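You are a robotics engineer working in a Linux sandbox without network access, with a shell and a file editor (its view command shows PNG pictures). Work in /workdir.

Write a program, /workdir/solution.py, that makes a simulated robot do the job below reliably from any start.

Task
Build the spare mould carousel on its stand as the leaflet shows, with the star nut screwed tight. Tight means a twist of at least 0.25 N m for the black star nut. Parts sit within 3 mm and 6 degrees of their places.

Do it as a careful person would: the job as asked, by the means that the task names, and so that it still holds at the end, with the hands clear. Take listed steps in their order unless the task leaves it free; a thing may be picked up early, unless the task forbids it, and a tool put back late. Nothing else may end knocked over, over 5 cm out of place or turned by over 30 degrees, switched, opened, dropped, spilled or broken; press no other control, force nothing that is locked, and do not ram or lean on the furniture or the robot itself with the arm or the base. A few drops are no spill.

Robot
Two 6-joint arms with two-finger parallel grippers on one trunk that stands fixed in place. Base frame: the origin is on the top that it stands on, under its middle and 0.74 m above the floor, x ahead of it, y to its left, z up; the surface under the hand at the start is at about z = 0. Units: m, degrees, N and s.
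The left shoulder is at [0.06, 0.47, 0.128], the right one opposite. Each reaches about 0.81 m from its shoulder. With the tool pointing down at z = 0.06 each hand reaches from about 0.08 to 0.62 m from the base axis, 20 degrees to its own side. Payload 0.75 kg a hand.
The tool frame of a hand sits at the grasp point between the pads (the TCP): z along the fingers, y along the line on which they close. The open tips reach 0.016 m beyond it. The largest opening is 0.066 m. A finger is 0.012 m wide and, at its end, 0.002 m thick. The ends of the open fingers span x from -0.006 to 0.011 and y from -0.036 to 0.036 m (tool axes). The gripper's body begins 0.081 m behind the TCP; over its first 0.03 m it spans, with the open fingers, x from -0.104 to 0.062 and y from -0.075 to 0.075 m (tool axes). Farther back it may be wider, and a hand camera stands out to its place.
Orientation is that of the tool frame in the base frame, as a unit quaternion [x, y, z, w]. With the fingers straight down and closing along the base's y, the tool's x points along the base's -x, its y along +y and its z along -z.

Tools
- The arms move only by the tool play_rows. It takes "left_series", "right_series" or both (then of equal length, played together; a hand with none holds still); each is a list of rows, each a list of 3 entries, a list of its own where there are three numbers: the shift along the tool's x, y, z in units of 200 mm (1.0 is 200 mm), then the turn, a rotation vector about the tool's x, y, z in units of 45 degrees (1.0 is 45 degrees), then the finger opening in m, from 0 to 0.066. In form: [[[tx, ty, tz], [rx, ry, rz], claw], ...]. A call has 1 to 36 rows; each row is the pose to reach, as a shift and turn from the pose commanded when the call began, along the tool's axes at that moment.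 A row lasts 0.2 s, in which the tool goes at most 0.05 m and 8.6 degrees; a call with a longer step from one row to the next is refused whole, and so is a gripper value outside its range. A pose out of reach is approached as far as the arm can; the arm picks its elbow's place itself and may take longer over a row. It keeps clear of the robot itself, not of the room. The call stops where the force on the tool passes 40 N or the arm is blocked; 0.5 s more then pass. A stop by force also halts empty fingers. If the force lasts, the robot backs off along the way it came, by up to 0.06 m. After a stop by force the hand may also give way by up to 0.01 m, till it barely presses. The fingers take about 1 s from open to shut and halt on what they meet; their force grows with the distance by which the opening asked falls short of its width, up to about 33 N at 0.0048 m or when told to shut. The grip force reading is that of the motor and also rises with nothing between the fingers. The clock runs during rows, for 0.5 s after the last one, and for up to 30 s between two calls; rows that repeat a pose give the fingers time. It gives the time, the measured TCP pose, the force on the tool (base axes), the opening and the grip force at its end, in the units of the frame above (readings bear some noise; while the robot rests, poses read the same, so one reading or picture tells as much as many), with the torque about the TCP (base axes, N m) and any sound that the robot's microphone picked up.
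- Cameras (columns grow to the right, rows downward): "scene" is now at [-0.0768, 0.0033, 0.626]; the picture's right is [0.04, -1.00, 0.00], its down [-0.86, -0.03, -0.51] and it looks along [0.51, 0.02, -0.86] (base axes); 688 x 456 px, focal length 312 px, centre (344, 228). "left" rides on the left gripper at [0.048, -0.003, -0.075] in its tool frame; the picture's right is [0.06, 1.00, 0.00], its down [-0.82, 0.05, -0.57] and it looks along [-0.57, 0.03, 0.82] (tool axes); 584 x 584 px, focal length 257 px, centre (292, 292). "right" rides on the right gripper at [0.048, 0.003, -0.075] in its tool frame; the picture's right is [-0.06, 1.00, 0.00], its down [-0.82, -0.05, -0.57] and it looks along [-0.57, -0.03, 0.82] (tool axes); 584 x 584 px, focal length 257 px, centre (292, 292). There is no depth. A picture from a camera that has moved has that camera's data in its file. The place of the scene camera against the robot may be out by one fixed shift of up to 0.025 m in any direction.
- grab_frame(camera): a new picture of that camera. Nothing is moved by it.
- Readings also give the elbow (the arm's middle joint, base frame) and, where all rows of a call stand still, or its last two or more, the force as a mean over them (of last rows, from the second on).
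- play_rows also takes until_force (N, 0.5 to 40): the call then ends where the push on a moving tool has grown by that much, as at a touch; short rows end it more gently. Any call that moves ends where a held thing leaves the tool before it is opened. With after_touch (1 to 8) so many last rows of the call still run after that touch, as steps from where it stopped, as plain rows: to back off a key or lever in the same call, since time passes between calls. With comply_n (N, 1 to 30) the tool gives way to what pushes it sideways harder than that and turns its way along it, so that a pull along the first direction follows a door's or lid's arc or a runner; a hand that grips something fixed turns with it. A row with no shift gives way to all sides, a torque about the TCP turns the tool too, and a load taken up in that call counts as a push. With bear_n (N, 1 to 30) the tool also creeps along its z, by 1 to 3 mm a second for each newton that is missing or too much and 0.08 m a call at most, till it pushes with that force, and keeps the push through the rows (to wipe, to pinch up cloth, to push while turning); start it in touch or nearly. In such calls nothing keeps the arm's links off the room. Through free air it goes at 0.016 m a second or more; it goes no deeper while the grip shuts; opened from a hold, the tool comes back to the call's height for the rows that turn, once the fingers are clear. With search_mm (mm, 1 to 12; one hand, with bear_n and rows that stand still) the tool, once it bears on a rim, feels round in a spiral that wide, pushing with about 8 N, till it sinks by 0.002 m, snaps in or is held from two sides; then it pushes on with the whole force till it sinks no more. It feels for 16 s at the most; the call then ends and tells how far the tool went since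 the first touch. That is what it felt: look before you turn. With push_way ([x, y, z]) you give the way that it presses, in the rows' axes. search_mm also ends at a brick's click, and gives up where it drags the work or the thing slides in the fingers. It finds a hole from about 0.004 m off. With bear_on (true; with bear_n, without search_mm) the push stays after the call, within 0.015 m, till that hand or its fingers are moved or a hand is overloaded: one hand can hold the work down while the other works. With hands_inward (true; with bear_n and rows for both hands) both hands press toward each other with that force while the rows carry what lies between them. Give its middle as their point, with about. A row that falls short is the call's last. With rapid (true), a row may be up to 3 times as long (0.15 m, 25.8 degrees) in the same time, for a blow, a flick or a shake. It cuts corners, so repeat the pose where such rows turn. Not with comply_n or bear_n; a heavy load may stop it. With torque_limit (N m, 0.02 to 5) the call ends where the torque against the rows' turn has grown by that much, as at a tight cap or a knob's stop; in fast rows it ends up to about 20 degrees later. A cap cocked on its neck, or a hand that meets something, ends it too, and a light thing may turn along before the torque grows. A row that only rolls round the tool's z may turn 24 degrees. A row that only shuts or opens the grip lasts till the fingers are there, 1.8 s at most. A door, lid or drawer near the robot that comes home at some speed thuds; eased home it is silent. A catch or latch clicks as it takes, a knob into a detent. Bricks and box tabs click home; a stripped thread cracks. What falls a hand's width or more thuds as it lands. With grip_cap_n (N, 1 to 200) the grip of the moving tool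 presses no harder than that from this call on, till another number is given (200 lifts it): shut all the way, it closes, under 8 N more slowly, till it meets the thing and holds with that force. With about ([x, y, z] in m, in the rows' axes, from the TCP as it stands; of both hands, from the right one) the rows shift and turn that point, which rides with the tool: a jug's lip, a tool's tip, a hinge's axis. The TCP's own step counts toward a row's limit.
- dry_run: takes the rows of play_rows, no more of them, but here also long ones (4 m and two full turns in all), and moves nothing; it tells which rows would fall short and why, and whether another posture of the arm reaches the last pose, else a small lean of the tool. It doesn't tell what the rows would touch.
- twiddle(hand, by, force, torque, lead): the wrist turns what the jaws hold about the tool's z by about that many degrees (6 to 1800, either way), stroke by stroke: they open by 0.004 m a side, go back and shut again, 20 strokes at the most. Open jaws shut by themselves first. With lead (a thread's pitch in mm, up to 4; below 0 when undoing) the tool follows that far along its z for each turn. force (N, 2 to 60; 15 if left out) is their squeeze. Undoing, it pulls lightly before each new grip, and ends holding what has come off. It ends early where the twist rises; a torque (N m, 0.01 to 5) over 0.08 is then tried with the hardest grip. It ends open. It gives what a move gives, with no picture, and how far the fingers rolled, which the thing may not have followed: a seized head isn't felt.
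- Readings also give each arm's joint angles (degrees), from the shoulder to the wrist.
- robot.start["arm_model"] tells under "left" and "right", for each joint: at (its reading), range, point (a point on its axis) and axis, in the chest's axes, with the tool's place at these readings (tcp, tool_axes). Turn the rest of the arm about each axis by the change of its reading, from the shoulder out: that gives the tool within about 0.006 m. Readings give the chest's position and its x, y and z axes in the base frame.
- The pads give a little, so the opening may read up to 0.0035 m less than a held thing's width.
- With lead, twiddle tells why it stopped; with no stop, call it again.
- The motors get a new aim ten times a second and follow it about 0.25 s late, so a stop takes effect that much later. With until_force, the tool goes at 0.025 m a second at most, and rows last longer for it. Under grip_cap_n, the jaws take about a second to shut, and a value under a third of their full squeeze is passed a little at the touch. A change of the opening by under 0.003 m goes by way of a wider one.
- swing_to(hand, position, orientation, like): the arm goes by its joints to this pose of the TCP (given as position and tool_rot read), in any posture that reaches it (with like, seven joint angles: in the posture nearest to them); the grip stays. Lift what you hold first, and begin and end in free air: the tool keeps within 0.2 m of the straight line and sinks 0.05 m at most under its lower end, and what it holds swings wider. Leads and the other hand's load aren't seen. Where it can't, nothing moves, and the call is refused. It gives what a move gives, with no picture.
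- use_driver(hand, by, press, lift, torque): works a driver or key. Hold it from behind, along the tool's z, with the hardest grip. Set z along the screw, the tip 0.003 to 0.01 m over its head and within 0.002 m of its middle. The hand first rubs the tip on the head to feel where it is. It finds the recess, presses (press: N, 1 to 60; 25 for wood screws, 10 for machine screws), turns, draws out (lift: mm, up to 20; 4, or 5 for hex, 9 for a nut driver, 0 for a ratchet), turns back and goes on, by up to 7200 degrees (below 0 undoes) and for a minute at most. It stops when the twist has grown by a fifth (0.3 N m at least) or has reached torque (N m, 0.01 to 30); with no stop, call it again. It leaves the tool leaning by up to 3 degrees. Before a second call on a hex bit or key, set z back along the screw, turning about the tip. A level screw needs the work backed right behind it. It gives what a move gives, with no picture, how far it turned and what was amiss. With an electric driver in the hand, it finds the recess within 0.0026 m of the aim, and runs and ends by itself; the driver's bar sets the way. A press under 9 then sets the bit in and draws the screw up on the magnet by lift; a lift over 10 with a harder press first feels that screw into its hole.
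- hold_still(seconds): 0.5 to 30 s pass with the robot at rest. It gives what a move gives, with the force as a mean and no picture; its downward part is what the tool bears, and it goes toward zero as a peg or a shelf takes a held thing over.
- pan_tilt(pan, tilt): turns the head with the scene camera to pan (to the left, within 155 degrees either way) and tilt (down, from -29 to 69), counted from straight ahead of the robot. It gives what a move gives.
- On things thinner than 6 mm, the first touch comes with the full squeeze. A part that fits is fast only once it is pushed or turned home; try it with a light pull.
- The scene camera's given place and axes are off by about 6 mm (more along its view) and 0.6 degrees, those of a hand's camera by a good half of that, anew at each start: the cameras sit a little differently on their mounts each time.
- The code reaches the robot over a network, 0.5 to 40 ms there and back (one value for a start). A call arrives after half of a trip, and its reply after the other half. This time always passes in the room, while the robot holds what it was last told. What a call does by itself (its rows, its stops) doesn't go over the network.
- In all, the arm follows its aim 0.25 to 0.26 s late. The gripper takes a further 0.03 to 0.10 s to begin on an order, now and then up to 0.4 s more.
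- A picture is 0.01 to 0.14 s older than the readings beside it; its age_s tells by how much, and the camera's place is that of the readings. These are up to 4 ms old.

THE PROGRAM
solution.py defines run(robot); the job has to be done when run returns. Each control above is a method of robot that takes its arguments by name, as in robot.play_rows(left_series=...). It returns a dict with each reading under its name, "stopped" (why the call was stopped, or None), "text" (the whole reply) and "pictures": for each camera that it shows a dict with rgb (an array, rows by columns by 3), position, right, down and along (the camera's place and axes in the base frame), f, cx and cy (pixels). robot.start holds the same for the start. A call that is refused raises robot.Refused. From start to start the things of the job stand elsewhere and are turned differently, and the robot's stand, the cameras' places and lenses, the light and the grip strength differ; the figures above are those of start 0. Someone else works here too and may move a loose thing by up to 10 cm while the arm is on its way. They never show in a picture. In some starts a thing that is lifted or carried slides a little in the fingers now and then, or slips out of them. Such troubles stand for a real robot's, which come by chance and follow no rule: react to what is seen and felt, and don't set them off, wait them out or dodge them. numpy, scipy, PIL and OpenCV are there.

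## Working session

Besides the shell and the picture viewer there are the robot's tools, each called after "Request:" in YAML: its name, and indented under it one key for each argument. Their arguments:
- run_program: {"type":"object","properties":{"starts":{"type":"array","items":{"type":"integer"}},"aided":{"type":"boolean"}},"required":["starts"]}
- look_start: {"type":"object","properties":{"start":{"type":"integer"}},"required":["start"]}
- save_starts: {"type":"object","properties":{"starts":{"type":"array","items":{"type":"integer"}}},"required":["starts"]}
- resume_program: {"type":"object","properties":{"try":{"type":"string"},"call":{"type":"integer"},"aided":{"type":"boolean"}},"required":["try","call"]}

Start 0 reads:
time_s: 0.0
left_position: [0.3327, 0.1162, 0.2744]
left_tool_rot: [0.003, 1.0, 0.006, -0.005]
left_wrist_force: [0.1, 0.9, 0.2]
left_torque: [-0.02, 0.01, 0.03]
left_width: 0.066
left_grasp_force: 0.2
left_joint angles: [52.3, 21.0, 0.0, 52.1, 0.1, 107.9, 52.0]
left_elbow: [0.1586, 0.3407, 0.3865]
right_position: [0.308, -0.1728, 0.3139]
right_tool_rot: [-0.002, 1.0, -0.005, -0.004]
right_wrist_force: [0.0, 0.2, -0.1]
right_torque: [0.01, 0.02, 0.0]
right_width: 0.0663
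right_grasp_force: 0.0
right_joint angles: [50.1, 9.2, 0.0, 61.6, 0.0, 110.0, 49.9]
right_elbow: [0.1277, -0.3886, 0.4139]
chest position: [-0.0, -0.0001, 0.128]
chest axes: [[1.0, 0.0, 0.0], [0.0, 1.0, 0.0], [0.0, 0.0, 1.0]]
head pan, tilt: [2.3, 59.2]
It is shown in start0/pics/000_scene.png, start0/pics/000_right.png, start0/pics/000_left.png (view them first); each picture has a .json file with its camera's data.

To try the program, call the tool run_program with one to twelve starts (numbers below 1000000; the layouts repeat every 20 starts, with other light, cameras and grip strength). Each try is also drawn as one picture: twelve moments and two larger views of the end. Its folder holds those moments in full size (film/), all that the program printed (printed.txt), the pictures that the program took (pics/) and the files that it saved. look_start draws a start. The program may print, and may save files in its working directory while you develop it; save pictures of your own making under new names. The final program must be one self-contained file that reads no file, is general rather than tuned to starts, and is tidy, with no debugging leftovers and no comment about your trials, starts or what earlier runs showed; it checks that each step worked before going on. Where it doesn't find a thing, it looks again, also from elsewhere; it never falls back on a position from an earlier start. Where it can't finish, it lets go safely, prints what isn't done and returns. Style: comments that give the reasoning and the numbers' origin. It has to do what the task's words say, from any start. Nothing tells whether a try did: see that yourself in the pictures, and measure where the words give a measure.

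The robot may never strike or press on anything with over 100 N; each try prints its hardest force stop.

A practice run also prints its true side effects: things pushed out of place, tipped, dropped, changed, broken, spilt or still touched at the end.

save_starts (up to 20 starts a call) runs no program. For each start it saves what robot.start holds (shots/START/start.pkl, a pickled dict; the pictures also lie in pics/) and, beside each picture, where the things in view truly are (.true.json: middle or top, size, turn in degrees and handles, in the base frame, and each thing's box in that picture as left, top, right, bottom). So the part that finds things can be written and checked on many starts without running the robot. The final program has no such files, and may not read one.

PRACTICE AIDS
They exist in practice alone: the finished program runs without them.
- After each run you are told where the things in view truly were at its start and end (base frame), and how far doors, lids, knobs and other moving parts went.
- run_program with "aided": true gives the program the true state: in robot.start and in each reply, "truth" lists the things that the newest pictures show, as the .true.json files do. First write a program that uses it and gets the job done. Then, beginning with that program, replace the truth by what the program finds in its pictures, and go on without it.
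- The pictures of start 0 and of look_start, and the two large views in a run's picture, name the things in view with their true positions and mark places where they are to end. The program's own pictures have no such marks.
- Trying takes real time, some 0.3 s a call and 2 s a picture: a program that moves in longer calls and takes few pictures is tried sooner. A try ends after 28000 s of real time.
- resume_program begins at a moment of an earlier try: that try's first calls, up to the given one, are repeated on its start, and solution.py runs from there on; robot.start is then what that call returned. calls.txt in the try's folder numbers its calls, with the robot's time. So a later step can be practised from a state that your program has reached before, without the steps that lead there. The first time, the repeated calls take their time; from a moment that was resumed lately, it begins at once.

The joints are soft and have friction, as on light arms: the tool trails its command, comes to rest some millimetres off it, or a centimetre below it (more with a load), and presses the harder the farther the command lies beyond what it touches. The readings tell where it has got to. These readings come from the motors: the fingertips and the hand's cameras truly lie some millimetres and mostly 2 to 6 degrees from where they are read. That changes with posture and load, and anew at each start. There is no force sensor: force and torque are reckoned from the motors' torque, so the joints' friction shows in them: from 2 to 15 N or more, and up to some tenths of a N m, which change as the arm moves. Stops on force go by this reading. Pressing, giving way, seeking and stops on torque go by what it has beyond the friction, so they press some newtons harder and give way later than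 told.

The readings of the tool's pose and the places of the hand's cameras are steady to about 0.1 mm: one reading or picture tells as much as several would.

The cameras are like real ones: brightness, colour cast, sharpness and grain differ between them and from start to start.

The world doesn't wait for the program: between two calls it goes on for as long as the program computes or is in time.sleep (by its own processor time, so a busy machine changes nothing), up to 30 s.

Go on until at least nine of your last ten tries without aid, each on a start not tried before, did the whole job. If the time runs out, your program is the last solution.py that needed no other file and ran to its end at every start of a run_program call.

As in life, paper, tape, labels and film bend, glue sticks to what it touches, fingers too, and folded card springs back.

```bash
cd /workdir && ls -laR . | head -50 && cat start0/pics/*.json && nproc && free -g && python3 -c "import cv2, scipy, numpy; print(cv2.__version__, scipy.__version__, numpy.__version__)"
```

```text
.:
total 16
drwxr-xr-x  4 agent agent 4096 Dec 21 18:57 .
drwxr-xr-x 22 root  root  4096 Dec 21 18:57 ..
drwxr-xr-x  2 agent agent 4096 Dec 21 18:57 pics
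drwxr-xr-x  3 agent agent 4096 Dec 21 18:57 start0

./pics:
total 8
drwxr-xr-x 2 agent agent 4096 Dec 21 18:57 .
drwxr-xr-x 4 agent agent 4096 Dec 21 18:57 ..

./start0:
total 12
drwxr-xr-x 3 agent agent 4096 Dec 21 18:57 .
drwxr-xr-x 4 agent agent 4096 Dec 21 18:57 ..
drwxr-xr-x 2 agent agent 4096 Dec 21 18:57 pics

./start0/pics:
total 1308
drwxr-xr-x 2 agent agent   4096 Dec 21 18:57 .
drwxr-xr-x 3 agent agent   4096 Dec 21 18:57 ..
-rw-r--r-- 1 agent agent    198 Jan  1  1970 000_left.json
-rw-r--r-- 1 agent agent 430111 Jan  1  1970 000_left.png
-rw-r--r-- 1 agent agent    199 Jan  1  1970 000_right.json
-rw-r--r-- 1 agent agent 425396 Jan  1  1970 000_right.png
-rw-r--r-- 1 agent agent    197 Jan  1  1970 000_scene.json
-rw-r--r-- 1 agent agent 457792 Jan  1  1970 000_scene.png
{"position": [0.2863, 0.1119, 0.3494], "right": [-0.0563, 0.9984, 0.0112], "down": [0.8225, 0.0399, 0.5674], "along": [0.5661, 0.0412, -0.8234], "f": 257.2, "cx": 292.0, "cy": 292.0, "age_s": 0.015}{"position": [0.2594, -0.1694, 0.3883], "right": [0.055, 0.9984, -0.0125], "down": [0.8216, -0.0381, 0.5689], "along": [0.5675, -0.0416, -0.8223], "f": 257.2, "cx": 292.0, "cy": 292.0, "age_s": 0.02}{"position": [-0.0768, 0.0033, 0.626], "right": [0.0395, -0.9992, 0.0], "down": [-0.8586, -0.034, -0.5115], "along": [0.5111, 0.0202, -0.8593], "f": 312.5, "cx": 344.0, "cy": 228.0, "age_s": 0.034}2
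               total        used        free      shared  buff/cache   available
Mem:               3           0           3           0           0           3
Swap:              0           0           0
4.12.0 1.16.1 2.3.5
```

View /workdir/start0/pics/000_scene.png

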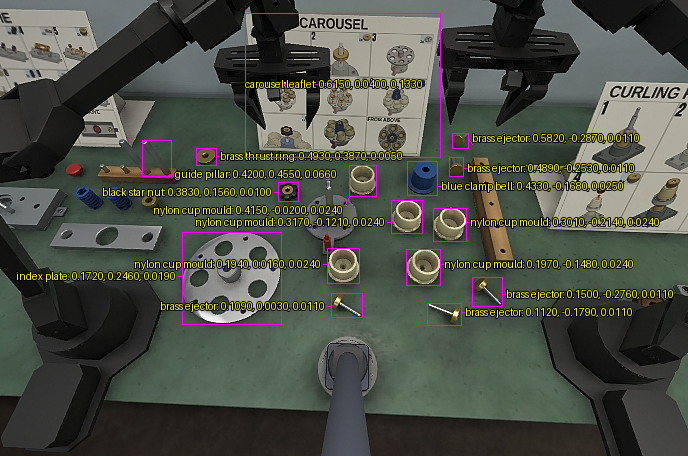

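View /workdir/start0/pics/000_right.png

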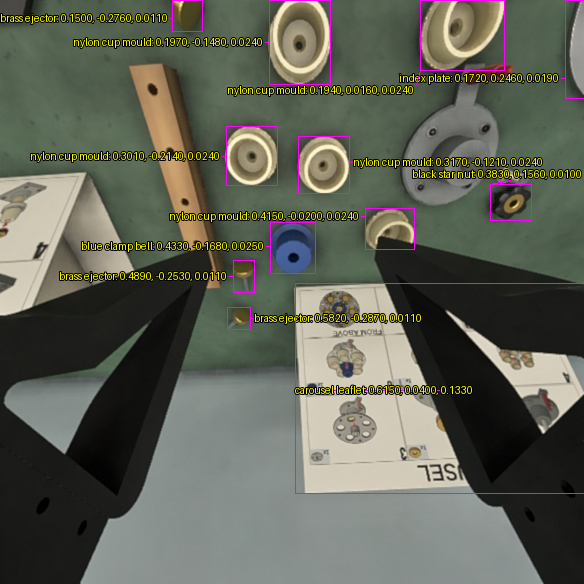

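View /workdir/start0/pics/000_left.png

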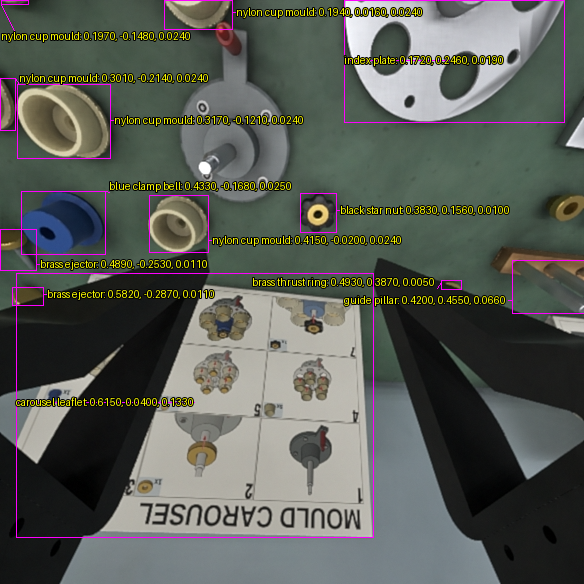

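Request:
save_starts:
  starts: [0,1,2,3,4,5,6,7,8,9,10,11,12,13,14,15,16,17,18,19]

```text
shots/0: start.pkl, pics/000_scene.true.json, pics/000_right.true.json, pics/000_left.true.json
shots/1: start.pkl, pics/000_scene.true.json, pics/000_right.true.json, pics/000_left.true.json
shots/2: start.pkl, pics/000_scene.true.json, pics/000_right.true.json, pics/000_left.true.json
shots/3: start.pkl, pics/000_scene.true.json, pics/000_right.true.json, pics/000_left.true.json
shots/4: start.pkl, pics/000_scene.true.json, pics/000_right.true.json, pics/000_left.true.json
shots/5: start.pkl, pics/000_scene.true.json, pics/000_right.true.json, pics/000_left.true.json
shots/6: start.pkl, pics/000_scene.true.json, pics/000_right.true.json, pics/000_left.true.json
shots/7: start.pkl, pics/000_scene.true.json, pics/000_right.true.json, pics/000_left.true.json
shots/8: start.pkl, pics/000_scene.true.json, pics/000_right.true.json, pics/000_left.true.json
shots/9: start.pkl, pics/000_scene.true.json, pics/000_right.true.json, pics/000_left.true.json
shots/10: start.pkl, pics/000_scene.true.json, pics/000_right.true.json, pics/000_left.true.json
shots/11: start.pkl, pics/000_scene.true.json, pics/000_right.true.json, pics/000_left.true.json
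shots/12: start.pkl, pics/000_scene.true.json, pics/000_right.true.json, pics/000_left.true.json
shots/13: start.pkl, pics/000_scene.true.json, pics/000_right.true.json, pics/000_left.true.json
shots/14: start.pkl, pics/000_scene.true.json, pics/000_right.true.json, pics/000_left.true.json
shots/15: start.pkl, pics/000_scene.true.json, pics/000_right.true.json, pics/000_left.true.json
shots/16: start.pkl, pics/000_scene.true.json, pics/000_right.true.json, pics/000_left.true.json
shots/17: start.pkl, pics/000_scene.true.json, pics/000_right.true.json, pics/000_left.true.json
shots/18: start.pkl, pics/000_scene.true.json, pics/000_right.true.json, pics/000_left.true.json
shots/19: start.pkl, pics/000_scene.true.json, pics/000_right.true.json, pics/000_left.true.json
```

Request:
look_start:
  start: 1

```text
time_s: 0.0
left_position: [0.3281, 0.1298, 0.2747]
left_tool_rot: [0.002, 1.0, 0.006, -0.005]
left_wrist_force: [0.0, -1.0, -0.7]
left_torque: [-0.02, -0.03, 0.0]
left_width: 0.0661
left_grasp_force: 0.1
left_joint angles: [51.7, 17.4, 0.0, 57.5, 0.1, 106.0, 51.5]
left_elbow: [0.1516, 0.3553, 0.3958]
right_position: [0.3143, -0.1609, 0.2746]
right_tool_rot: [-0.003, 1.0, -0.006, -0.005]
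right_wrist_force: [-1.3, -0.2, 0.3]
right_torque: [0.03, -0.01, 0.01]
right_width: 0.0661
right_grasp_force: 0.1
right_joint angles: [50.5, 9.7, 0.0, 68.6, 0.0, 102.6, 50.2]
right_elbow: [0.132, -0.3854, 0.4128]
chest position: [-0.0002, -0.0001, 0.1279]
chest axes: [[1.0, 0.0004, 0.0], [-0.0004, 1.0, 0.0], [0.0, 0.0, 1.0]]
head pan, tilt: [2.6, 54.0]
pictures: runs/002_start1/pics/000_scene.png, runs/002_start1/pics/000_right.png, runs/002_start1/pics/000_left.png
```

```bash
cd /workdir && ls -R shots/0 runs && cat shots/0/pics/000_scene.true.json && python3 -c "
import pickle
s=pickle.load(open('shots/0/start.pkl','rb'))
for k,v in s.items():
    if k=='pictures':
        for c,p in v.items(): print(c,{a:(b if a!='rgb' else b.shape) for a,b in p.items()})
    else: print(k,repr(v))
"
```

```text
runs:
002_start1

runs/002_start1:
pics

runs/002_start1/pics:
000_left.json
000_left.png
000_right.json
000_right.png
000_scene.json
000_scene.png

shots/0:
pics
start.pkl

shots/0/pics:
000_left.json
000_left.png
000_left.true.json
000_right.json
000_right.png
000_right.true.json
000_scene.json
000_scene.png
000_scene.true.json
{"time_s": 0.0, "things": [{"name": "brass thrust ring", "centre": [0.493, 0.387, 0.005], "size": [0.05, 0.05, 0.01], "yaw": -124.0, "tilt": 0, "foot_top_z": [0.0, 0.01], "box": [196, 148, 216, 165]}, {"name": "index plate", "centre": [0.172, 0.246, 0.019], "size": [0.2, 0.2, 0.037], "yaw": 10.0, "tilt": 0, "foot_top_z": [0.0, 0.037], "box": [182, 232, 281, 324]}, {"name": "nylon cup mould", "centre": [0.415, -0.02, 0.024], "size": [0.066, 0.066, 0.047], "yaw": -173.0, "tilt": 0, "foot_top_z": [0.0, 0.047], "box": [349, 165, 376, 196]}, {"name": "brass ejector", "centre": [0.109, 0.003, 0.011], "size": [0.033, 0.033, 0.06], "yaw": 154.0, "tilt": 75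, "foot_top_z": [-0.013, 0.035], "box": [331, 293, 362, 317]}, {"name": "nylon cup mould", "centre": [0.197, -0.148, 0.024], "size": [0.066, 0.066, 0.047], "yaw": -14.0, "tilt": 0, "foot_top_z": [0.0, 0.047], "box": [406, 249, 440, 285]}, {"name": "brass ejector", "centre": [0.582, -0.287, 0.011], "size": [0.033, 0.033, 0.06], "yaw": -127.0, "tilt": 75, "foot_top_z": [-0.016, 0.038], "box": [452, 133, 468, 148]}, {"name": "nylon cup mould", "centre": [0.317, -0.121, 0.024], "size": [0.066, 0.066, 0.047], "yaw": -175.0, "tilt": 0, "foot_top_z": [0.0, 0.047], "box": [391, 200, 422, 233]}, {"name": "brass ejector", "centre": [0.112, -0.179, 0.011], "size": [0.033, 0.033, 0.06], "yaw": -26.0, "tilt": 75, "foot_top_z": [-0.013, 0.034], "box": [427, 303, 461, 325]}, {"name": "nylon cup mould", "centre": [0.301, -0.214, 0.024], "size": [0.066, 0.066, 0.047], "yaw": 164.0, "tilt": 0, "foot_top_z": [0.0, 0.047], "box": [433, 208, 466, 241]}, {"name": "brass ejector", "centre": [0.489, -0.253, 0.011], "size": [0.033, 0.033, 0.06], "yaw": -92.0, "tilt": 75, "foot_top_z": [-0.013, 0.034], "box": [449, 157, 463, 176]}, {"name": "nylon cup mould", "centre": [0.194, 0.016, 0.024], "size": [0.066, 0.066, 0.047], "yaw": 98.0, "tilt": 0, "foot_top_z": [0.0, 0.047], "box": [327, 248, 359, 283]}, {"name": "brass ejector", "centre": [0.15, -0.276, 0.011], "size": [0.033, 0.033, 0.06], "yaw": 138.0, "tilt": 75, "foot_top_z": [-0.013, 0.034], "box": [472, 277, 502, 306]}, {"name": "blue clamp bell", "centre": [0.433, -0.168, 0.025], "size": [0.073, 0.073, 0.05], "yaw": 120.0, "tilt": 0, "foot_top_z": [0.0, 0.05], "box": [407, 161, 437, 195]}, {"name": "black star nut", "centre": [0.383, 0.156, 0.01], "size": [0.047, 0.047, 0.02], "yaw": -58.0, "tilt": 0, "foot_top_z": [0.0, 0.02], "box": [278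, 182, 298, 201]}, {"name": "carousel leaflet", "centre": [0.615, 0.04, 0.133], "size": [0.42, 0.193, 0.265], "yaw": -91.0, "tilt": 0, "foot_top_z": [0.0, 0.265], "box": [245, 13, 440, 157]}, {"name": "guide pillar", "centre": [0.42, 0.455, 0.066], "size": [0.016, 0.016, 0.121], "yaw": -90.0, "tilt": 0, "foot_top_z": [0.005, 0.126], "box": [142, 140, 171, 176]}]}stopped None
text 'time_s: 0.0\nleft_position: [0.3327, 0.1162, 0.2744]\nleft_tool_rot: [0.003, 1.0, 0.006, -0.005]\nleft_wrist_force: [0.1, 0.9, 0.2]\nleft_torque: [-0.02, 0.01, 0.03]\nleft_width: 0.066\nleft_grasp_force: 0.2\nleft_joint angles: [52.3, 21.0, 0.0, 52.1, 0.1, 107.9, 52.0]\nleft_elbow: [0.1586, 0.3407, 0.3865]\nright_position: [0.308, -0.1728, 0.3139]\nright_tool_rot: [-0.002, 1.0, -0.005, -0.004]\nright_wrist_force: [0.0, 0.2, -0.1]\nright_torque: [0.01, 0.02, 0.0]\nright_width: 0.0663\nright_grasp_force: 0.0\nright_joint angles: [50.1, 9.2, 0.0, 61.6, 0.0, 110.0, 49.9]\nright_elbow: [0.1277, -0.3886, 0.4139]\nchest position: [-0.0, -0.0001, 0.128]\nchest axes: [[1.0, 0.0, 0.0], [0.0, 1.0, 0.0], [0.0, 0.0, 1.0]]\nhead pan, tilt: [2.3, 59.2]'
time_s 0.0
left_position [0.3327, 0.1162, 0.2744]
left_tool_rot [0.003, 1.0, 0.006, -0.005]
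left_wrist_force [0.1, 0.9, 0.2]
left_torque [-0.02, 0.01, 0.03]
left_width 0.066
left_grasp_force 0.2
left_joint angles [52.3, 21.0, 0.0, 52.1, 0.1, 107.9, 52.0]
left_elbow [0.1586, 0.3407, 0.3865]
right_position [0.308, -0.1728, 0.3139]
right_tool_rot [-0.002, 1.0, -0.005, -0.004]
right_wrist_force [0.0, 0.2, -0.1]
right_torque [0.01, 0.02, 0.0]
right_width 0.0663
right_grasp_force 0.0
right_joint angles [50.1, 9.2, 0.0, 61.6, 0.0, 110.0, 49.9]
right_elbow [0.1277, -0.3886, 0.4139]
chest position [-0.0, -0.0001, 0.128]
chest axes [[1.0, 0.0, 0.0], [0.0, 1.0, 0.0], [0.0, 0.0, 1.0]]
head pan, tilt [2.3, 59.2]
scene {'position': array([-0.0768,  0.0033,  0.626 ]), 'right': array([ 0.0395, -0.9992,  0.    ]), 'down': array([-0.8586, -0.034 , -0.5115]), 'along': array([ 0.5111,  0.0202, -0.8593]), 'f': 312.5, 'cx': 344.0, 'cy': 228.0, 'age_s': 0.034, 'rgb': (456, 688, 3)}
right {'position': array([ 0.2594, -0.1694,  0.3883]), 'right': array([ 0.055 ,  0.9984, -0.0125]), 'down': array([ 0.8216, -0.0381,  0.5689]), 'along': array([ 0.5675, -0.0416, -0.8223]), 'f': 257.2, 'cx': 292.0, 'cy': 292.0, 'age_s': 0.02, 'rgb': (584, 584, 3)}
left {'position': array([0.2863, 0.1119, 0.3494]), 'right': array([-0.0563,  0.9984,  0.0112]), 'down': array([0.8225, 0.0399, 0.5674]), 'along': array([ 0.5661,  0.0412, -0.8234]), 'f': 257.2, 'cx': 292.0, 'cy': 292.0, 'age_s': 0.015, 'rgb': (584, 584, 3)}
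arm_model {'left': {'at': [52.32, 20.98, 0.0, 52.08, 0.08, 107.89, 52.03], 'range': [[-175.0, 175.0], [-104.0, 70.0], [0.0, 0.0], [2.0, 178.0], [-175.0, 175.0], [-105.0, 126.0], [-175.0, 175.0]], 'point': [[0.06, 0.47, -0.048], [0.06, 0.47, 0.0], [0.06, 0.47, 0.0], [0.1596, 0.341, 0.2588], [0.2766, 0.1896, 0.3171], [0.3351, 0.1138, 0.3462], [0.3339, 0.1151, 0.2415]], 'axis': [[0.0, 0.0, -1.0], [0.7915, 0.6112, 0.0], [0.0, 0.0, 0.0], [0.7915, 0.6112, 0.0], [-0.5847, 0.7571, -0.2913], [0.7917, 0.6109, -0.0014], [0.0112, -0.0123, 0.9999]], 'slides': [False, False, False, False, False, False, False], 'tcp': [0.3329, 0.1163, 0.1465], 'tool_axes': [[-0.9999, 0.0046, 0.0105], [0.0047, 0.9999, 0.0122], [-0.0104, 0.0123, -0.9999]]}, 'right': {'at': [50.13, 9.16, 0.0, 61.63, 0.03, 110.02, 49.89], 'range': [[-175.0, 175.0], [-104.0, 70.0], [0.0, 0.0], [2.0, 178.0], [-175.0, 175.0], [-105.0, 126.0], [-175.0, 175.0]], 'point': [[0.06, -0.47, -0.048], [0.06, -0.47, 0.0], [0.06, -0.47, 0.0], [0.1283, -0.3882, 0.2867], [0.2494, -0.2433, 0.3525], [0.3099, -0.1708, 0.3854], [0.3089, -0.1719, 0.2807]], 'axis': [[0.0, 0.0, 1.0], [-0.7675, 0.641, 0.0], [0.0, 0.0, 0.0], [-0.7675, 0.641, 0.0], [0.6054, 0.7248, 0.329], [-0.7676, 0.6409, 0.0005], [-0.0095, -0.0106, -0.9999]], 'slides': [False, False, False, False, False, False, False], 'tcp': [0.3081, -0.1729, 0.1857], 'tool_axes': [[-1.0, -0.0036, 0.0088], [-0.0037, 0.9999, -0.0106], [-0.0087, -0.0106, -0.9999]]}}
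```

View /workdir/runs/002_start1/pics/000_scene.png

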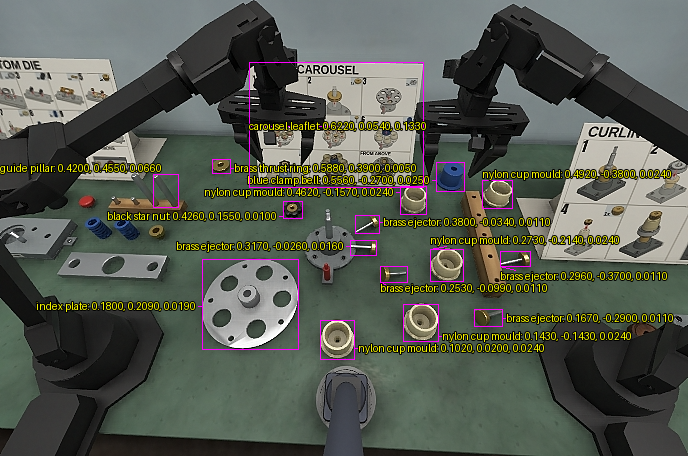

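```bash
cd /workdir && mkdir -p view && cat > mont.py <<'E'
import pickle, numpy as np, cv2
for g in range(2):
  ims=[pickle.load(open(f'shots/{i}/start.pkl','rb'))['pictures']['scene']['rgb'] for i in range(g*10,g*10+10)]
  ims=[cv2.putText(np.ascontiguousarray(im[60:400,40:660]),str(g*10+i),(5,25),0,1,(255,255,0),2) for i,im in enumerate(ims)]
  M=np.vstack([np.hstack(ims[r*2:r*2+2]) for r in range(5)])
  cv2.imwrite(f'view/all{g}.png',M[:,:,::-1])
E
python3 mont.py
python3 - <<'E'
import json
for i in range(20):
    t=json.load(open(f'/workdir/shots/{i}/pics/000_scene.true.json'))['things']
    print(i, '; '.join(f"{x['name'].split()[-1]} {x['centre'][0]:.2f},{x['centre'][1]:.2f}"+(f",z{x['centre'][2]},t{x['tilt']}" if x['tilt'] not in (0,75) else '') for x in t))
E
```

```text
0 ring 0.49,0.39; plate 0.17,0.25; mould 0.41,-0.02; ejector 0.11,0.00; mould 0.20,-0.15; ejector 0.58,-0.29; mould 0.32,-0.12; ejector 0.11,-0.18; mould 0.30,-0.21; ejector 0.49,-0.25; mould 0.19,0.02; ejector 0.15,-0.28; bell 0.43,-0.17; nut 0.38,0.16; leaflet 0.61,0.04; pillar 0.42,0.46
1 ring 0.59,0.39; plate 0.18,0.21; mould 0.46,-0.16; ejector 0.32,-0.03,z0.016,t89; mould 0.49,-0.38; ejector 0.17,-0.29; mould 0.10,0.02; ejector 0.25,-0.10; mould 0.14,-0.14; ejector 0.30,-0.37; mould 0.27,-0.21; ejector 0.38,-0.03; bell 0.56,-0.27; nut 0.43,0.15; leaflet 0.62,0.05; pillar 0.42,0.46
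2 ring 0.60,0.33; plate 0.27,0.28; mould 0.44,-0.08; ejector 0.13,-0.32; mould 0.08,-0.14; ejector 0.36,-0.34; mould 0.12,-0.01; ejector 0.39,-0.18; mould 0.43,0.04; ejector 0.54,-0.32; mould 0.22,0.10; ejector 0.59,-0.26; bell 0.24,-0.11; nut 0.43,0.18; leaflet 0.61,0.05; pillar 0.42,0.46
3 ring 0.52,0.29; plate 0.15,0.23; mould 0.13,0.02; ejector 0.21,-0.16; mould 0.30,-0.42; ejector 0.14,-0.08; mould 0.39,-0.12; ejector 0.45,-0.41; mould 0.32,-0.27; ejector 0.21,-0.41; mould 0.38,0.04; ejector 0.29,-0.16; bell 0.47,-0.28; nut 0.35,0.23; pillar 0.37,0.46; pillar 0.37,0.41
4 ring 0.48,0.36; plate 0.20,0.18; mould 0.44,0.10; ejector 0.12,-0.29; mould 0.44,-0.28; ejector 0.56,-0.43; mould 0.61,-0.33; ejector 0.35,-0.14; mould 0.34,-0.24; ejector 0.22,-0.17; mould 0.45,-0.04; ejector 0.18,-0.42; bell 0.24,-0.07; nut 0.49,0.22; pillar 0.42,0.46; pillar 0.42,0.41
5 ring 0.53,0.27; plate 0.30,0.29; mould 0.23,-0.09; ejector 0.19,0.00; mould 0.21,-0.39; ejector 0.54,-0.37; mould 0.25,-0.21; ejector 0.12,-0.19; mould 0.18,0.10; ejector 0.41,-0.03; mould 0.41,0.10; ejector 0.40,-0.39; bell 0.40,-0.20; nut 0.48,0.45; leaflet 0.60,0.02; pillar 0.42,0.46
6 ring 0.45,0.09; plate 0.14,0.27; mould 0.15,0.04; ejector 0.29,-0.03; mould 0.15,-0.07; ejector 0.58,-0.30; mould 0.27,-0.12; ejector 0.08,-0.16; mould 0.31,-0.22; ejector 0.38,-0.36; mould 0.41,-0.04; ejector 0.51,-0.35; bell 0.45,-0.21; nut 0.56,0.37; leaflet 0.61,0.04
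7 ring 0.35,0.37; plate 0.16,0.22; mould 0.05,-0.23; ejector 0.56,-0.37; mould 0.20,-0.16; ejector 0.29,-0.10; mould 0.12,0.01; ejector 0.36,0.00,z0.016,t90; mould 0.20,-0.38; ejector 0.09,-0.11; mould 0.61,-0.21; ejector 0.34,-0.19; bell 0.43,-0.15; nut 0.35,0.16; leaflet 0.62,0.08
8 ring 0.52,0.33; plate 0.22,0.21; mould 0.15,-0.01; ejector 0.22,-0.23; mould 0.19,-0.12; ejector 0.57,-0.38; mould 0.57,-0.27; ejector 0.40,-0.34; mould 0.31,-0.11; ejector 0.04,-0.17; mould 0.21,-0.41; ejector 0.28,-0.01; bell 0.42,-0.10; nut 0.41,0.10; leaflet 0.61,0.05
9 ring 0.50,0.39; plate 0.23,0.25; mould 0.12,-0.34; ejector 0.60,-0.32; mould 0.34,-0.38; ejector 0.24,-0.18; mould 0.25,-0.07; ejector 0.10,-0.27; mould 0.12,-0.05; ejector 0.57,-0.21; mould 0.34,-0.17; ejector 0.48,-0.35; bell 0.41,-0.05; nut 0.43,0.06; leaflet 0.40,-0.65; leaflet 0.60,0.04
10 ring 0.55,0.45; plate 0.23,0.20; mould 0.28,-0.13; ejector 0.23,-0.40; mould 0.27,-0.03; ejector 0.29,-0.23; mould 0.12,-0.16; ejector 0.43,-0.10; mould 0.17,-0.01; ejector 0.40,-0.37; mould 0.44,0.02; ejector 0.49,-0.35; bell 0.41,-0.20; nut 0.43,0.28; pillar 0.42,0.46; pillar 0.42,0.51
11 ring 0.50,0.43; plate 0.18,0.17; mould 0.32,-0.16; ejector 0.41,-0.23; mould 0.02,-0.26; ejector 0.58,-0.34; mould 0.41,-0.04; ejector 0.15,-0.00; mould 0.16,-0.24; ejector 0.30,-0.28,z0.029,t17; mould 0.43,0.06; ejector 0.59,-0.20; bell 0.24,-0.41; nut 0.35,0.25; leaflet 0.59,0.10
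12 ring 0.47,0.39; plate 0.21,0.18; mould 0.29,-0.17; ejector 0.27,-0.34; mould 0.13,0.01; ejector 0.15,-0.14; mould 0.26,-0.06; ejector 0.14,-0.33; mould 0.38,-0.37; ejector 0.06,-0.25; mould 0.37,-0.05; ejector 0.46,-0.18; bell 0.51,-0.37; nut 0.42,0.17; pillar 0.42,0.46; pillar 0.42,0.51
13 ring 0.52,0.27; plate 0.23,0.20; mould 0.15,-0.17; ejector 0.38,-0.03; mould 0.27,-0.14; ejector 0.59,-0.32; mould 0.17,-0.01; ejector 0.54,-0.42; mould 0.45,-0.13; ejector 0.17,-0.30; mould 0.30,-0.24; ejector 0.30,-0.44; bell 0.45,-0.28; nut 0.45,0.08; leaflet 0.61,0.00; pillar 0.42,0.41
14 ring 0.48,0.36; plate 0.16,0.24; mould 0.41,0.10; ejector 0.10,-0.33; mould 0.24,-0.14; ejector 0.62,-0.24; mould 0.35,-0.37; ejector 0.35,-0.12; mould 0.25,-0.42; ejector 0.40,-0.03; mould 0.05,-0.11; ejector 0.33,-0.03,z0.016,t89; bell 0.17,-0.01; nut 0.45,0.20; leaflet 0.61,0.05
15 ring 0.45,0.14; plate 0.23,0.18; mould 0.21,-0.48; ejector 0.12,-0.33; mould 0.03,-0.20; ejector 0.24,-0.03,z0.016,t90; mould 0.36,-0.15; ejector 0.49,-0.28; mould 0.62,-0.30; ejector 0.44,-0.08; mould 0.16,-0.06; ejector 0.35,-0.43; bell 0.39,-0.27; nut 0.45,0.30; pillar 0.42,0.46; pillar 0.42,0.41
16 ring 0.58,0.38; plate 0.28,0.25; mould 0.25,-0.12; ejector 0.39,-0.20; mould 0.14,-0.15; ejector 0.38,-0.10; mould 0.55,-0.26; ejector 0.43,0.07; mould 0.18,0.02; ejector 0.10,-0.29; mould 0.46,-0.05; ejector 0.48,-0.15; bell 0.36,-0.38; nut 0.48,0.21; leaflet 0.62,0.08
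17 ring 0.37,0.16; plate 0.18,0.26; mould 0.10,-0.02; ejector 0.42,-0.37; mould 0.16,-0.20; ejector 0.36,-0.20; mould 0.41,-0.02; ejector 0.24,-0.25; mould 0.21,-0.41; ejector 0.29,-0.06; mould 0.47,-0.12; ejector 0.59,-0.30; bell 0.54,-0.22; nut 0.45,0.10; leaflet 0.61,0.05; leaflet 0.40,-0.65
18 ring 0.46,0.32; plate 0.24,0.16; mould 0.24,-0.17; ejector 0.30,-0.25; mould 0.13,-0.09; ejector 0.03,-0.23; mould 0.21,-0.46; ejector 0.33,-0.44; mould 0.34,-0.15; ejector 0.12,-0.35; mould 0.44,0.01; ejector 0.47,-0.43; bell 0.62,-0.32; nut 0.42,0.19; pillar 0.42,0.46; pillar 0.42,0.41
19 ring 0.56,0.38; plate 0.18,0.23; mould 0.46,-0.15; ejector 0.32,-0.20; mould 0.23,-0.16; ejector 0.30,-0.35; mould 0.37,-0.05; ejector 0.14,-0.20; mould 0.43,0.14; ejector 0.45,-0.40; mould 0.22,-0.02; ejector 0.19,-0.40; bell 0.56,-0.23; nut 0.44,0.31; leaflet 0.61,0.05
```

View /workdir/view/all0.png

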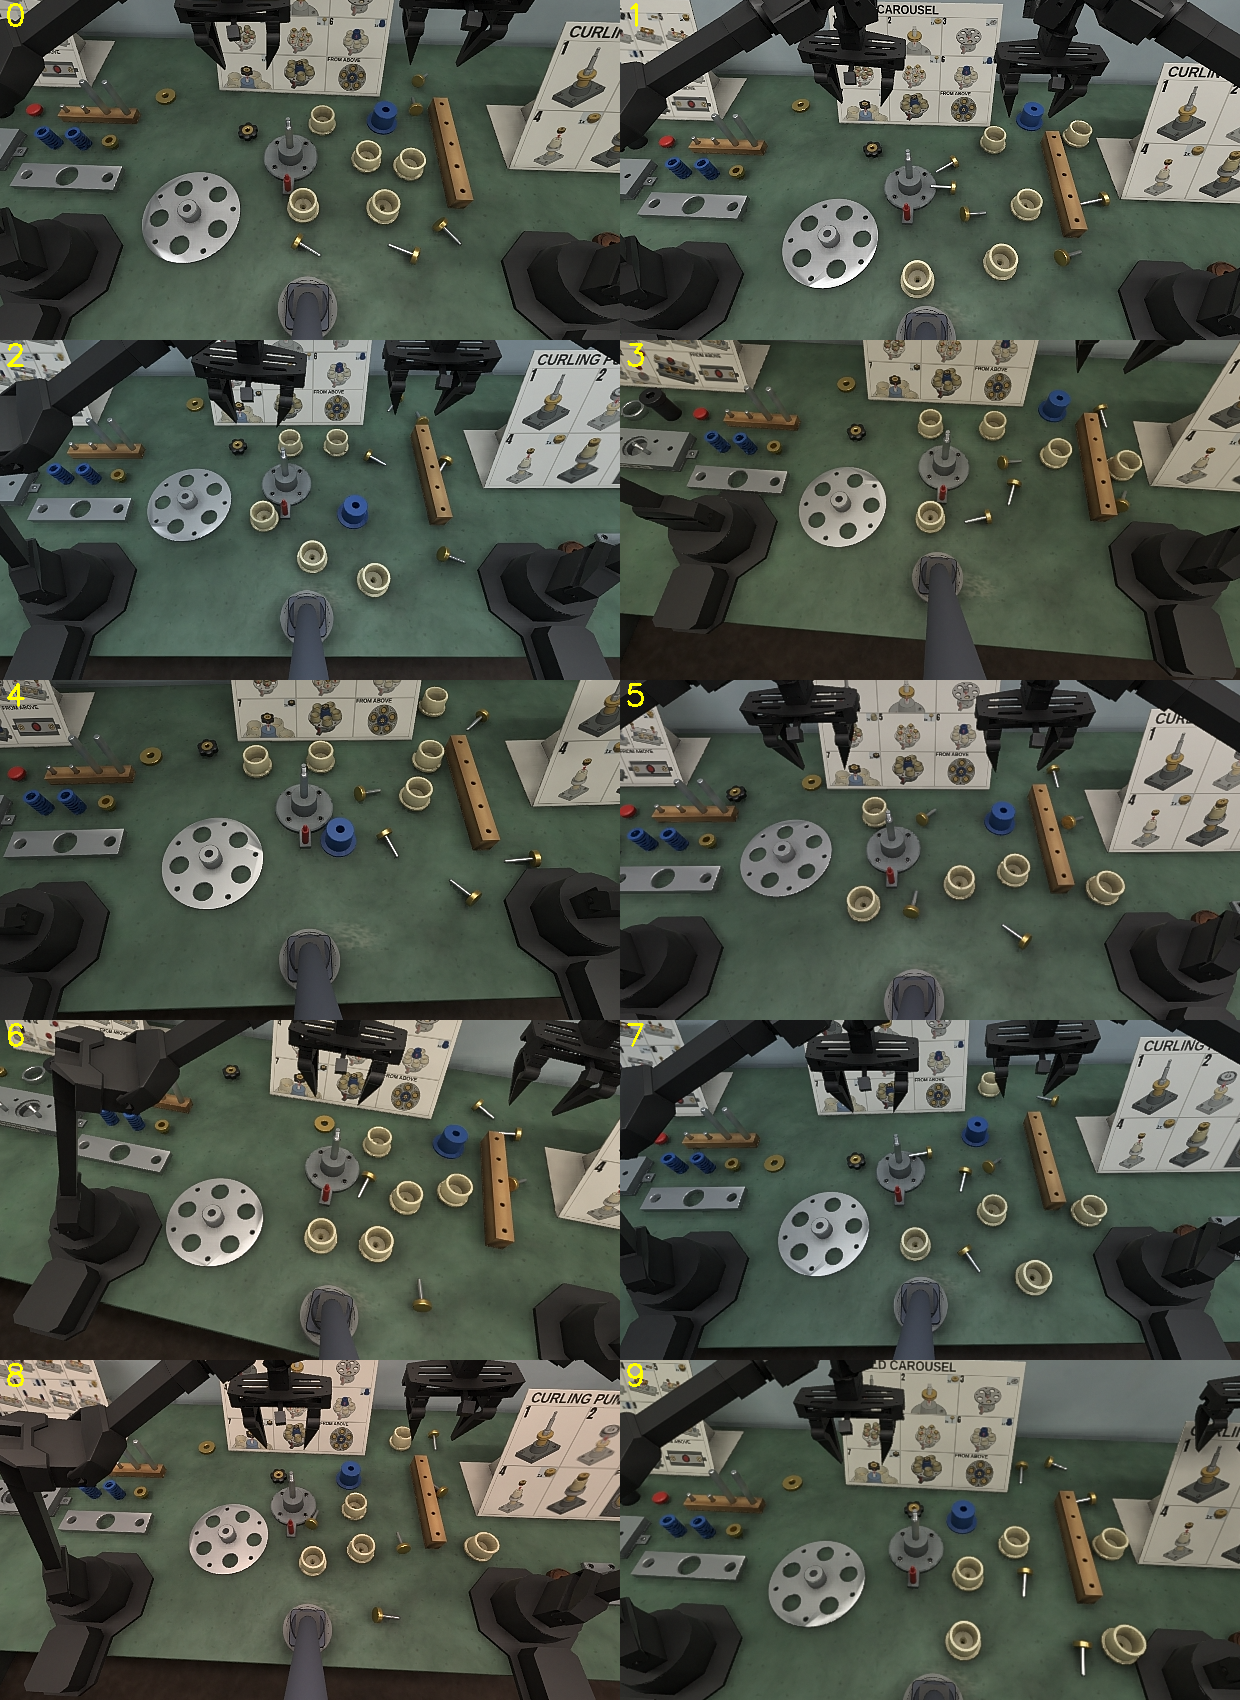

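View /workdir/view/all1.png

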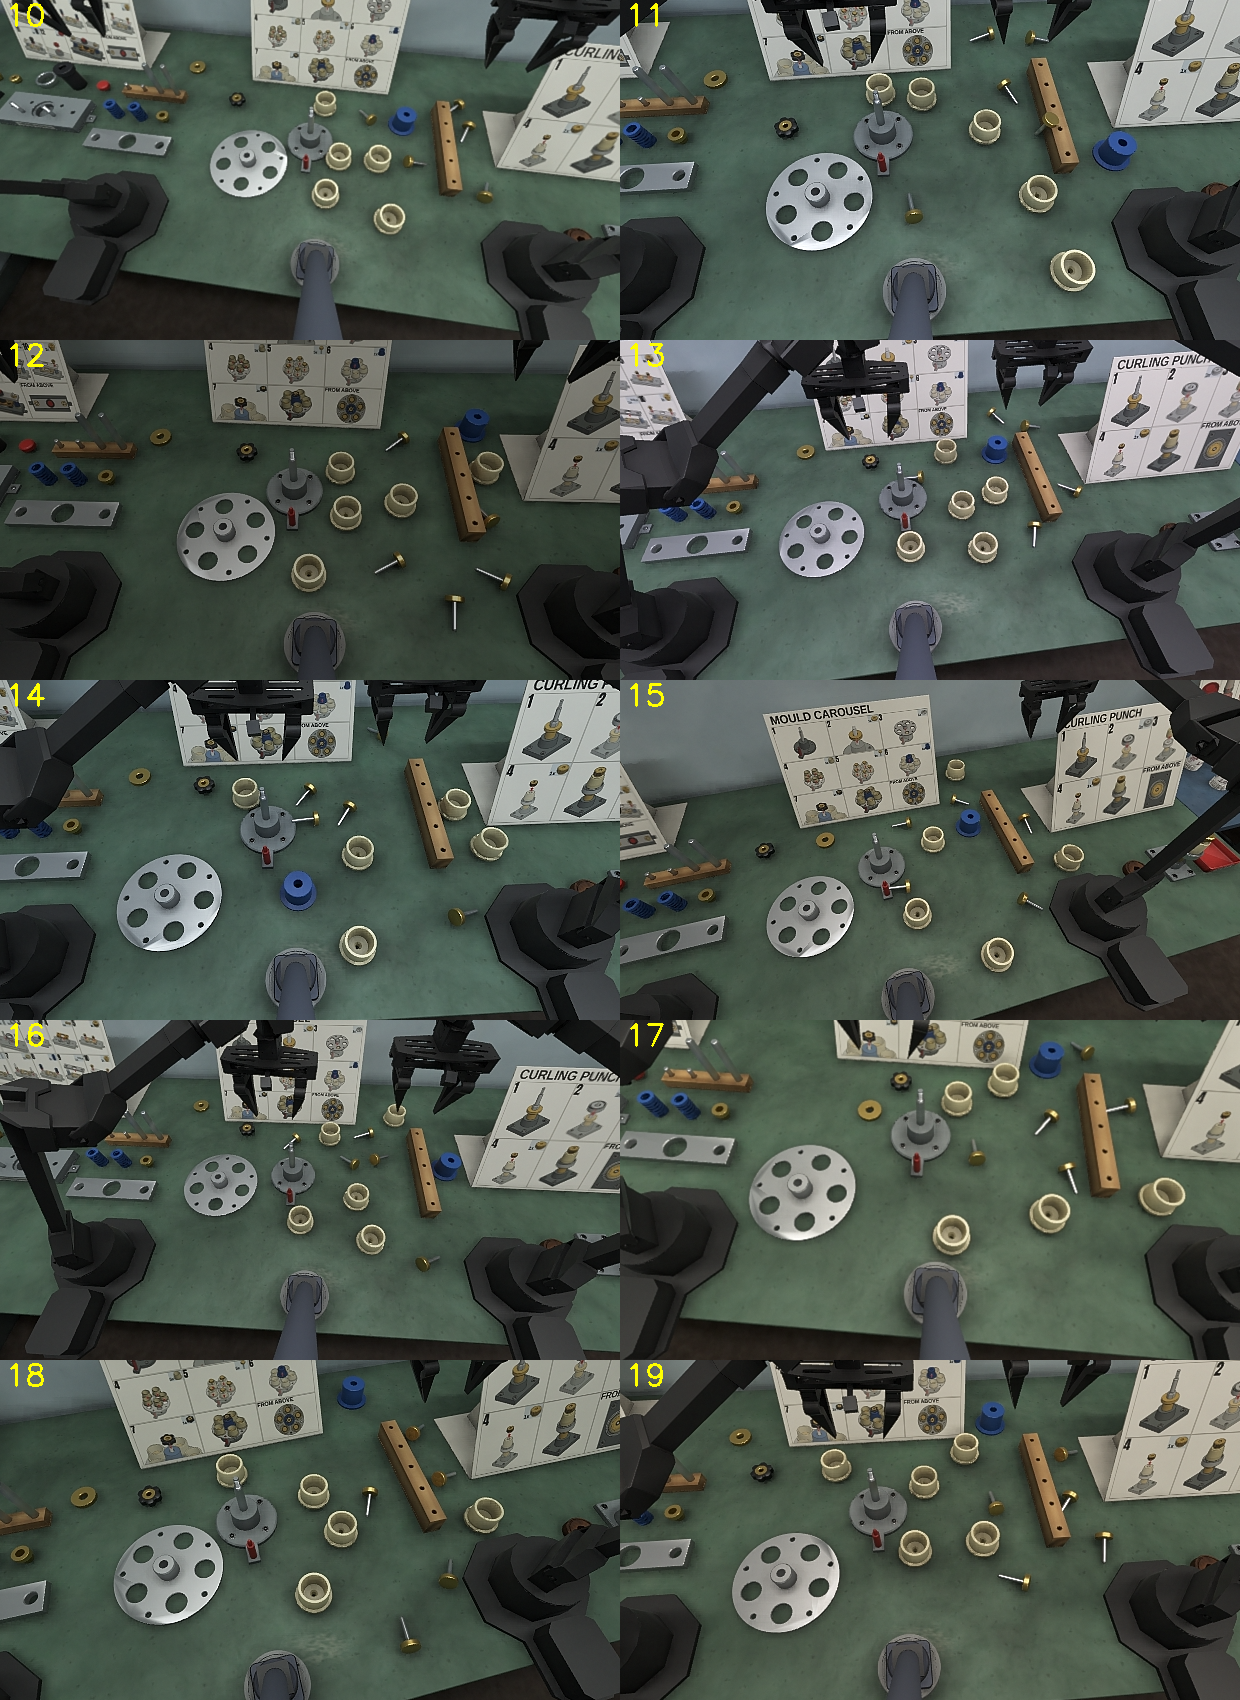

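```bash
cd /workdir && cat > solution.py <<'E'
import numpy as np, pickle
from scipy.spatial.transform import Rotation as Rot

def down(yaw=0, pitch=0):
    return (Rot.from_euler('z', yaw, degrees=True)*Rot.from_euler('y', -pitch, degrees=True)*Rot.from_quat([0,1,0,0]))

def run(robot):
    log=[]
    def show(tag, r):
        print(tag, r['text'].replace('\n',' | '))
        log.append((tag, r))
    print([m for m in dir(robot) if not m.startswith('_')])
    print(robot.start.keys())
    def go(h,p,R):
        try:
            r=robot.swing_to(hand=h, position=list(p), orientation=list(R.as_quat()))
            show('swing',r)
        except robot.Refused as e:
            print('refused',e)
    def pic(c):
        r=robot.grab_frame(camera=c); show('pic',r)
    go('left',[0.25,0.40,0.30],down(0))
    go('right',[0.25,-0.35,0.30],down(0))
    pic('scene')
    for y in (-0.09,0.04,0.17):
        h='right' if y<0.1 else 'left'
        if h=='left': go('right',[0.25,-0.35,0.30],down(0))
        for x,z in ((0.47,0.27),(0.46,0.19)):
            go(h,[x,y,z],down(0,60))
            pic(h)
    go('left',[0.25,0.40,0.30],down(0))
    go('right',[0.30,0.0,0.20],down(45,0))
    pic('right')
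    go('right',[0.30,-0.03,0.16],down(45,20))
    pic('right')
    pickle.dump(log,open('log.pkl','wb'))
E
```

```text
(no output)
```

Request:
run_program:
  starts: [0]
  aided: true

```text
start 0: the program ran to its end; ended at 18 s after 21 calls; force stops 0; side effects: none; picture: runs/003_start0/film.png
truly, at the start (base frame, m): brass thrust ring middle [0.493, 0.387, 0.005], turned -124.0 degrees; index plate middle [0.172, 0.246, 0.019], turned 10.0 degrees; nylon cup mould middle [0.415, -0.02, 0.024], turned -173.0 degrees; brass ejector middle [0.109, 0.003, 0.011], turned 154.0 degrees; nylon cup mould middle [0.197, -0.148, 0.024], turned -14.0 degrees; brass ejector middle [0.582, -0.287, 0.011], turned -127.0 degrees; nylon cup mould middle [0.317, -0.121, 0.024], turned -175.0 degrees; brass ejector middle [0.112, -0.179, 0.011], turned -26.0 degrees; nylon cup mould middle [0.301, -0.214, 0.024], turned 164.0 degrees; brass ejector middle [0.489, -0.253, 0.011], turned -92.0 degrees; nylon cup mould middle [0.194, 0.016, 0.024], turned 98.0 degrees; brass ejector middle [0.15, -0.276, 0.011], turned 138.0 degrees; blue clamp bell middle [0.433, -0.168, 0.025], turned 120.0 degrees; black star nut middle [0.383, 0.156, 0.01], turned -58.0 degrees; carousel leaflet middle [0.615, 0.04, 0.133], turned -91.0 degrees; guide pillar middle [0.42, 0.455, 0.066], turned -90.0 degrees
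truly, at the end (base frame, m): brass thrust ring middle [0.493, 0.387, 0.005], turned -124.0 degrees; index plate middle [0.172, 0.246, 0.019], turned 10.0 degrees; nylon cup mould middle [0.415, -0.02, 0.024], turned -173.0 degrees; brass ejector middle [0.109, 0.003, 0.011], turned 154.0 degrees; nylon cup mould middle [0.197, -0.148, 0.024], turned -14.0 degrees; nylon cup mould middle [0.317, -0.121, 0.024], turned -175.0 degrees; brass ejector middle [0.112, -0.179, 0.011], turned -26.0 degrees; nylon cup mould middle [0.301, -0.214, 0.024], turned 164.0 degrees; brass ejector middle [0.489, -0.253, 0.011], turned -92.0 degrees; nylon cup mould middle [0.194, 0.016, 0.024], turned 98.0 degrees; brass ejector middle [0.15, -0.276, 0.011], turned 138.0 degrees; blue clamp bell middle [0.433, -0.168, 0.025], turned 120.0 degrees; black star nut middle [0.383, 0.156, 0.01], turned -58.0 degrees; guide pillar middle [0.42, 0.455, 0.066], turned -90.0 degrees; brass guide bush middle [0.337, 0.47, 0.013], turned -90.0 degrees; guide pillar middle [0.42, 0.505, 0.066], turned -90.0 degrees
 [-0.0, -0.0001, 0.128] | chest axes: [[1.0, 0.0, 0.0], [0.0, 1.0, 0.0], [0.0, 0.0, 1.0]] | head pan, tilt: [2.3, 59.2]
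pic taken
swing time_s: 14.8 | left_position: [0.2511, 0.4, 0.2932] | left_tool_rot: [0.0, 1.0, 0.007, -0.01] | left_wrist_force: [0.6, -0.9, -5.5] | left_torque: [-0.01, -0.35, -0.01] | left_width: 0.066 | left_grasp_force: 0.0 | left_joint angles: [20.5, -27.1, 0.0, 103.5, -0.4, 104.9, 20.4] | left_elbow: [-0.0193, 0.4995, 0.4222] | right_position: [0.2519, -0.3487, 0.2962] | right_tool_rot: [0.001, 1.0, -0.005, -0.003] | right_wrist_force: [3.0, 1.9, 2.6] | right_torque: [0.03, -0.21, -0.03] | right_width: 0.0663 | right_grasp_force: 0.0 | right_joint angles: [32.5, -23.1, 0.0, 99.9, -0.3, 103.9, 32.5] | right_elbow: [0.0077, -0.5056, 0.4262] | chest position: [-0.0, -0.0001, 0.128] | chest axes: [[1.0, 0.0, 0.0], [0.0, 1.0, 0.0], [0.0, 0.0, 1.0]] | head pan, tilt: [2.3, 59.2]
swing time_s: 16.7 | left_position: [0.2509, 0.3997, 0.2938] | left_tool_rot: [0.001, 1.0, 0.005, -0.01] | left_wrist_force: [0.0, -0.7, -5.3] | left_torque: [-0.03, -0.33, 0.03] | left_width: 0.066 | left_grasp_force: 0.0 | left_joint angles: [20.4, -27.1, 0.0, 103.4, -0.2, 105.0, 20.3] | left_elbow: [-0.0193, 0.4995, 0.4222] | right_position: [0.3, -0.0011, 0.1925] | right_tool_rot: [-0.381, 0.924, -0.007, -0.006] | right_wrist_force: [-8.5, -15.7, -6.4] | right_torque: [0.18, -0.14, 0.0] | right_width: 0.0663 | right_grasp_force: 0.0 | right_joint angles: [63.0, 40.5, 0.0, 35.1, -0.2, 105.6, 18.1] | right_elbow: [0.168, -0.2554, 0.3176] | chest position: [-0.0, -0.0001, 0.128] | chest axes: [[1.0, 0.0, 0.0], [0.0, 1.0, 0.0], [0.0, 0.0, 1.0]] | head pan, tilt: [2.3, 59.2]
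pic taken
swing time_s: 18.4 | left_position: [0.251, 0.3997, 0.2941] | left_tool_rot: [0.001, 1.0, 0.005, -0.009] | left_wrist_force: [0.6, 0.0, -4.3] | left_torque: [-0.03, -0.25, 0.02] | left_width: 0.066 | left_grasp_force: 0.1 | left_joint angles: [20.4, -27.1, 0.0, 103.3, -0.1, 105.0, 20.3] | left_elbow: [-0.0171, 0.4985, 0.4231] | right_position: [0.3009, -0.0309, 0.1434] | right_tool_rot: [-0.378, 0.913, 0.055, 0.145] | right_wrist_force: [6.6, 11.3, 0.5] | right_torque: [-0.17, 0.19, -0.05] | right_width: 0.0663 | right_grasp_force: 0.1 | right_joint angles: [63.7, 18.0, 0.0, 83.8, -7.0, 61.7, 21.1] | right_elbow: [0.1287, -0.3339, 0.3964] | chest position: [-0.0, -0.0001, 0.128] | chest axes: [[1.0, 0.0, 0.0], [0.0, 1.0, 0.0], [0.0, 0.0, 1.0]] | head pan, tilt: [2.3, 59.2]
pic taken
```

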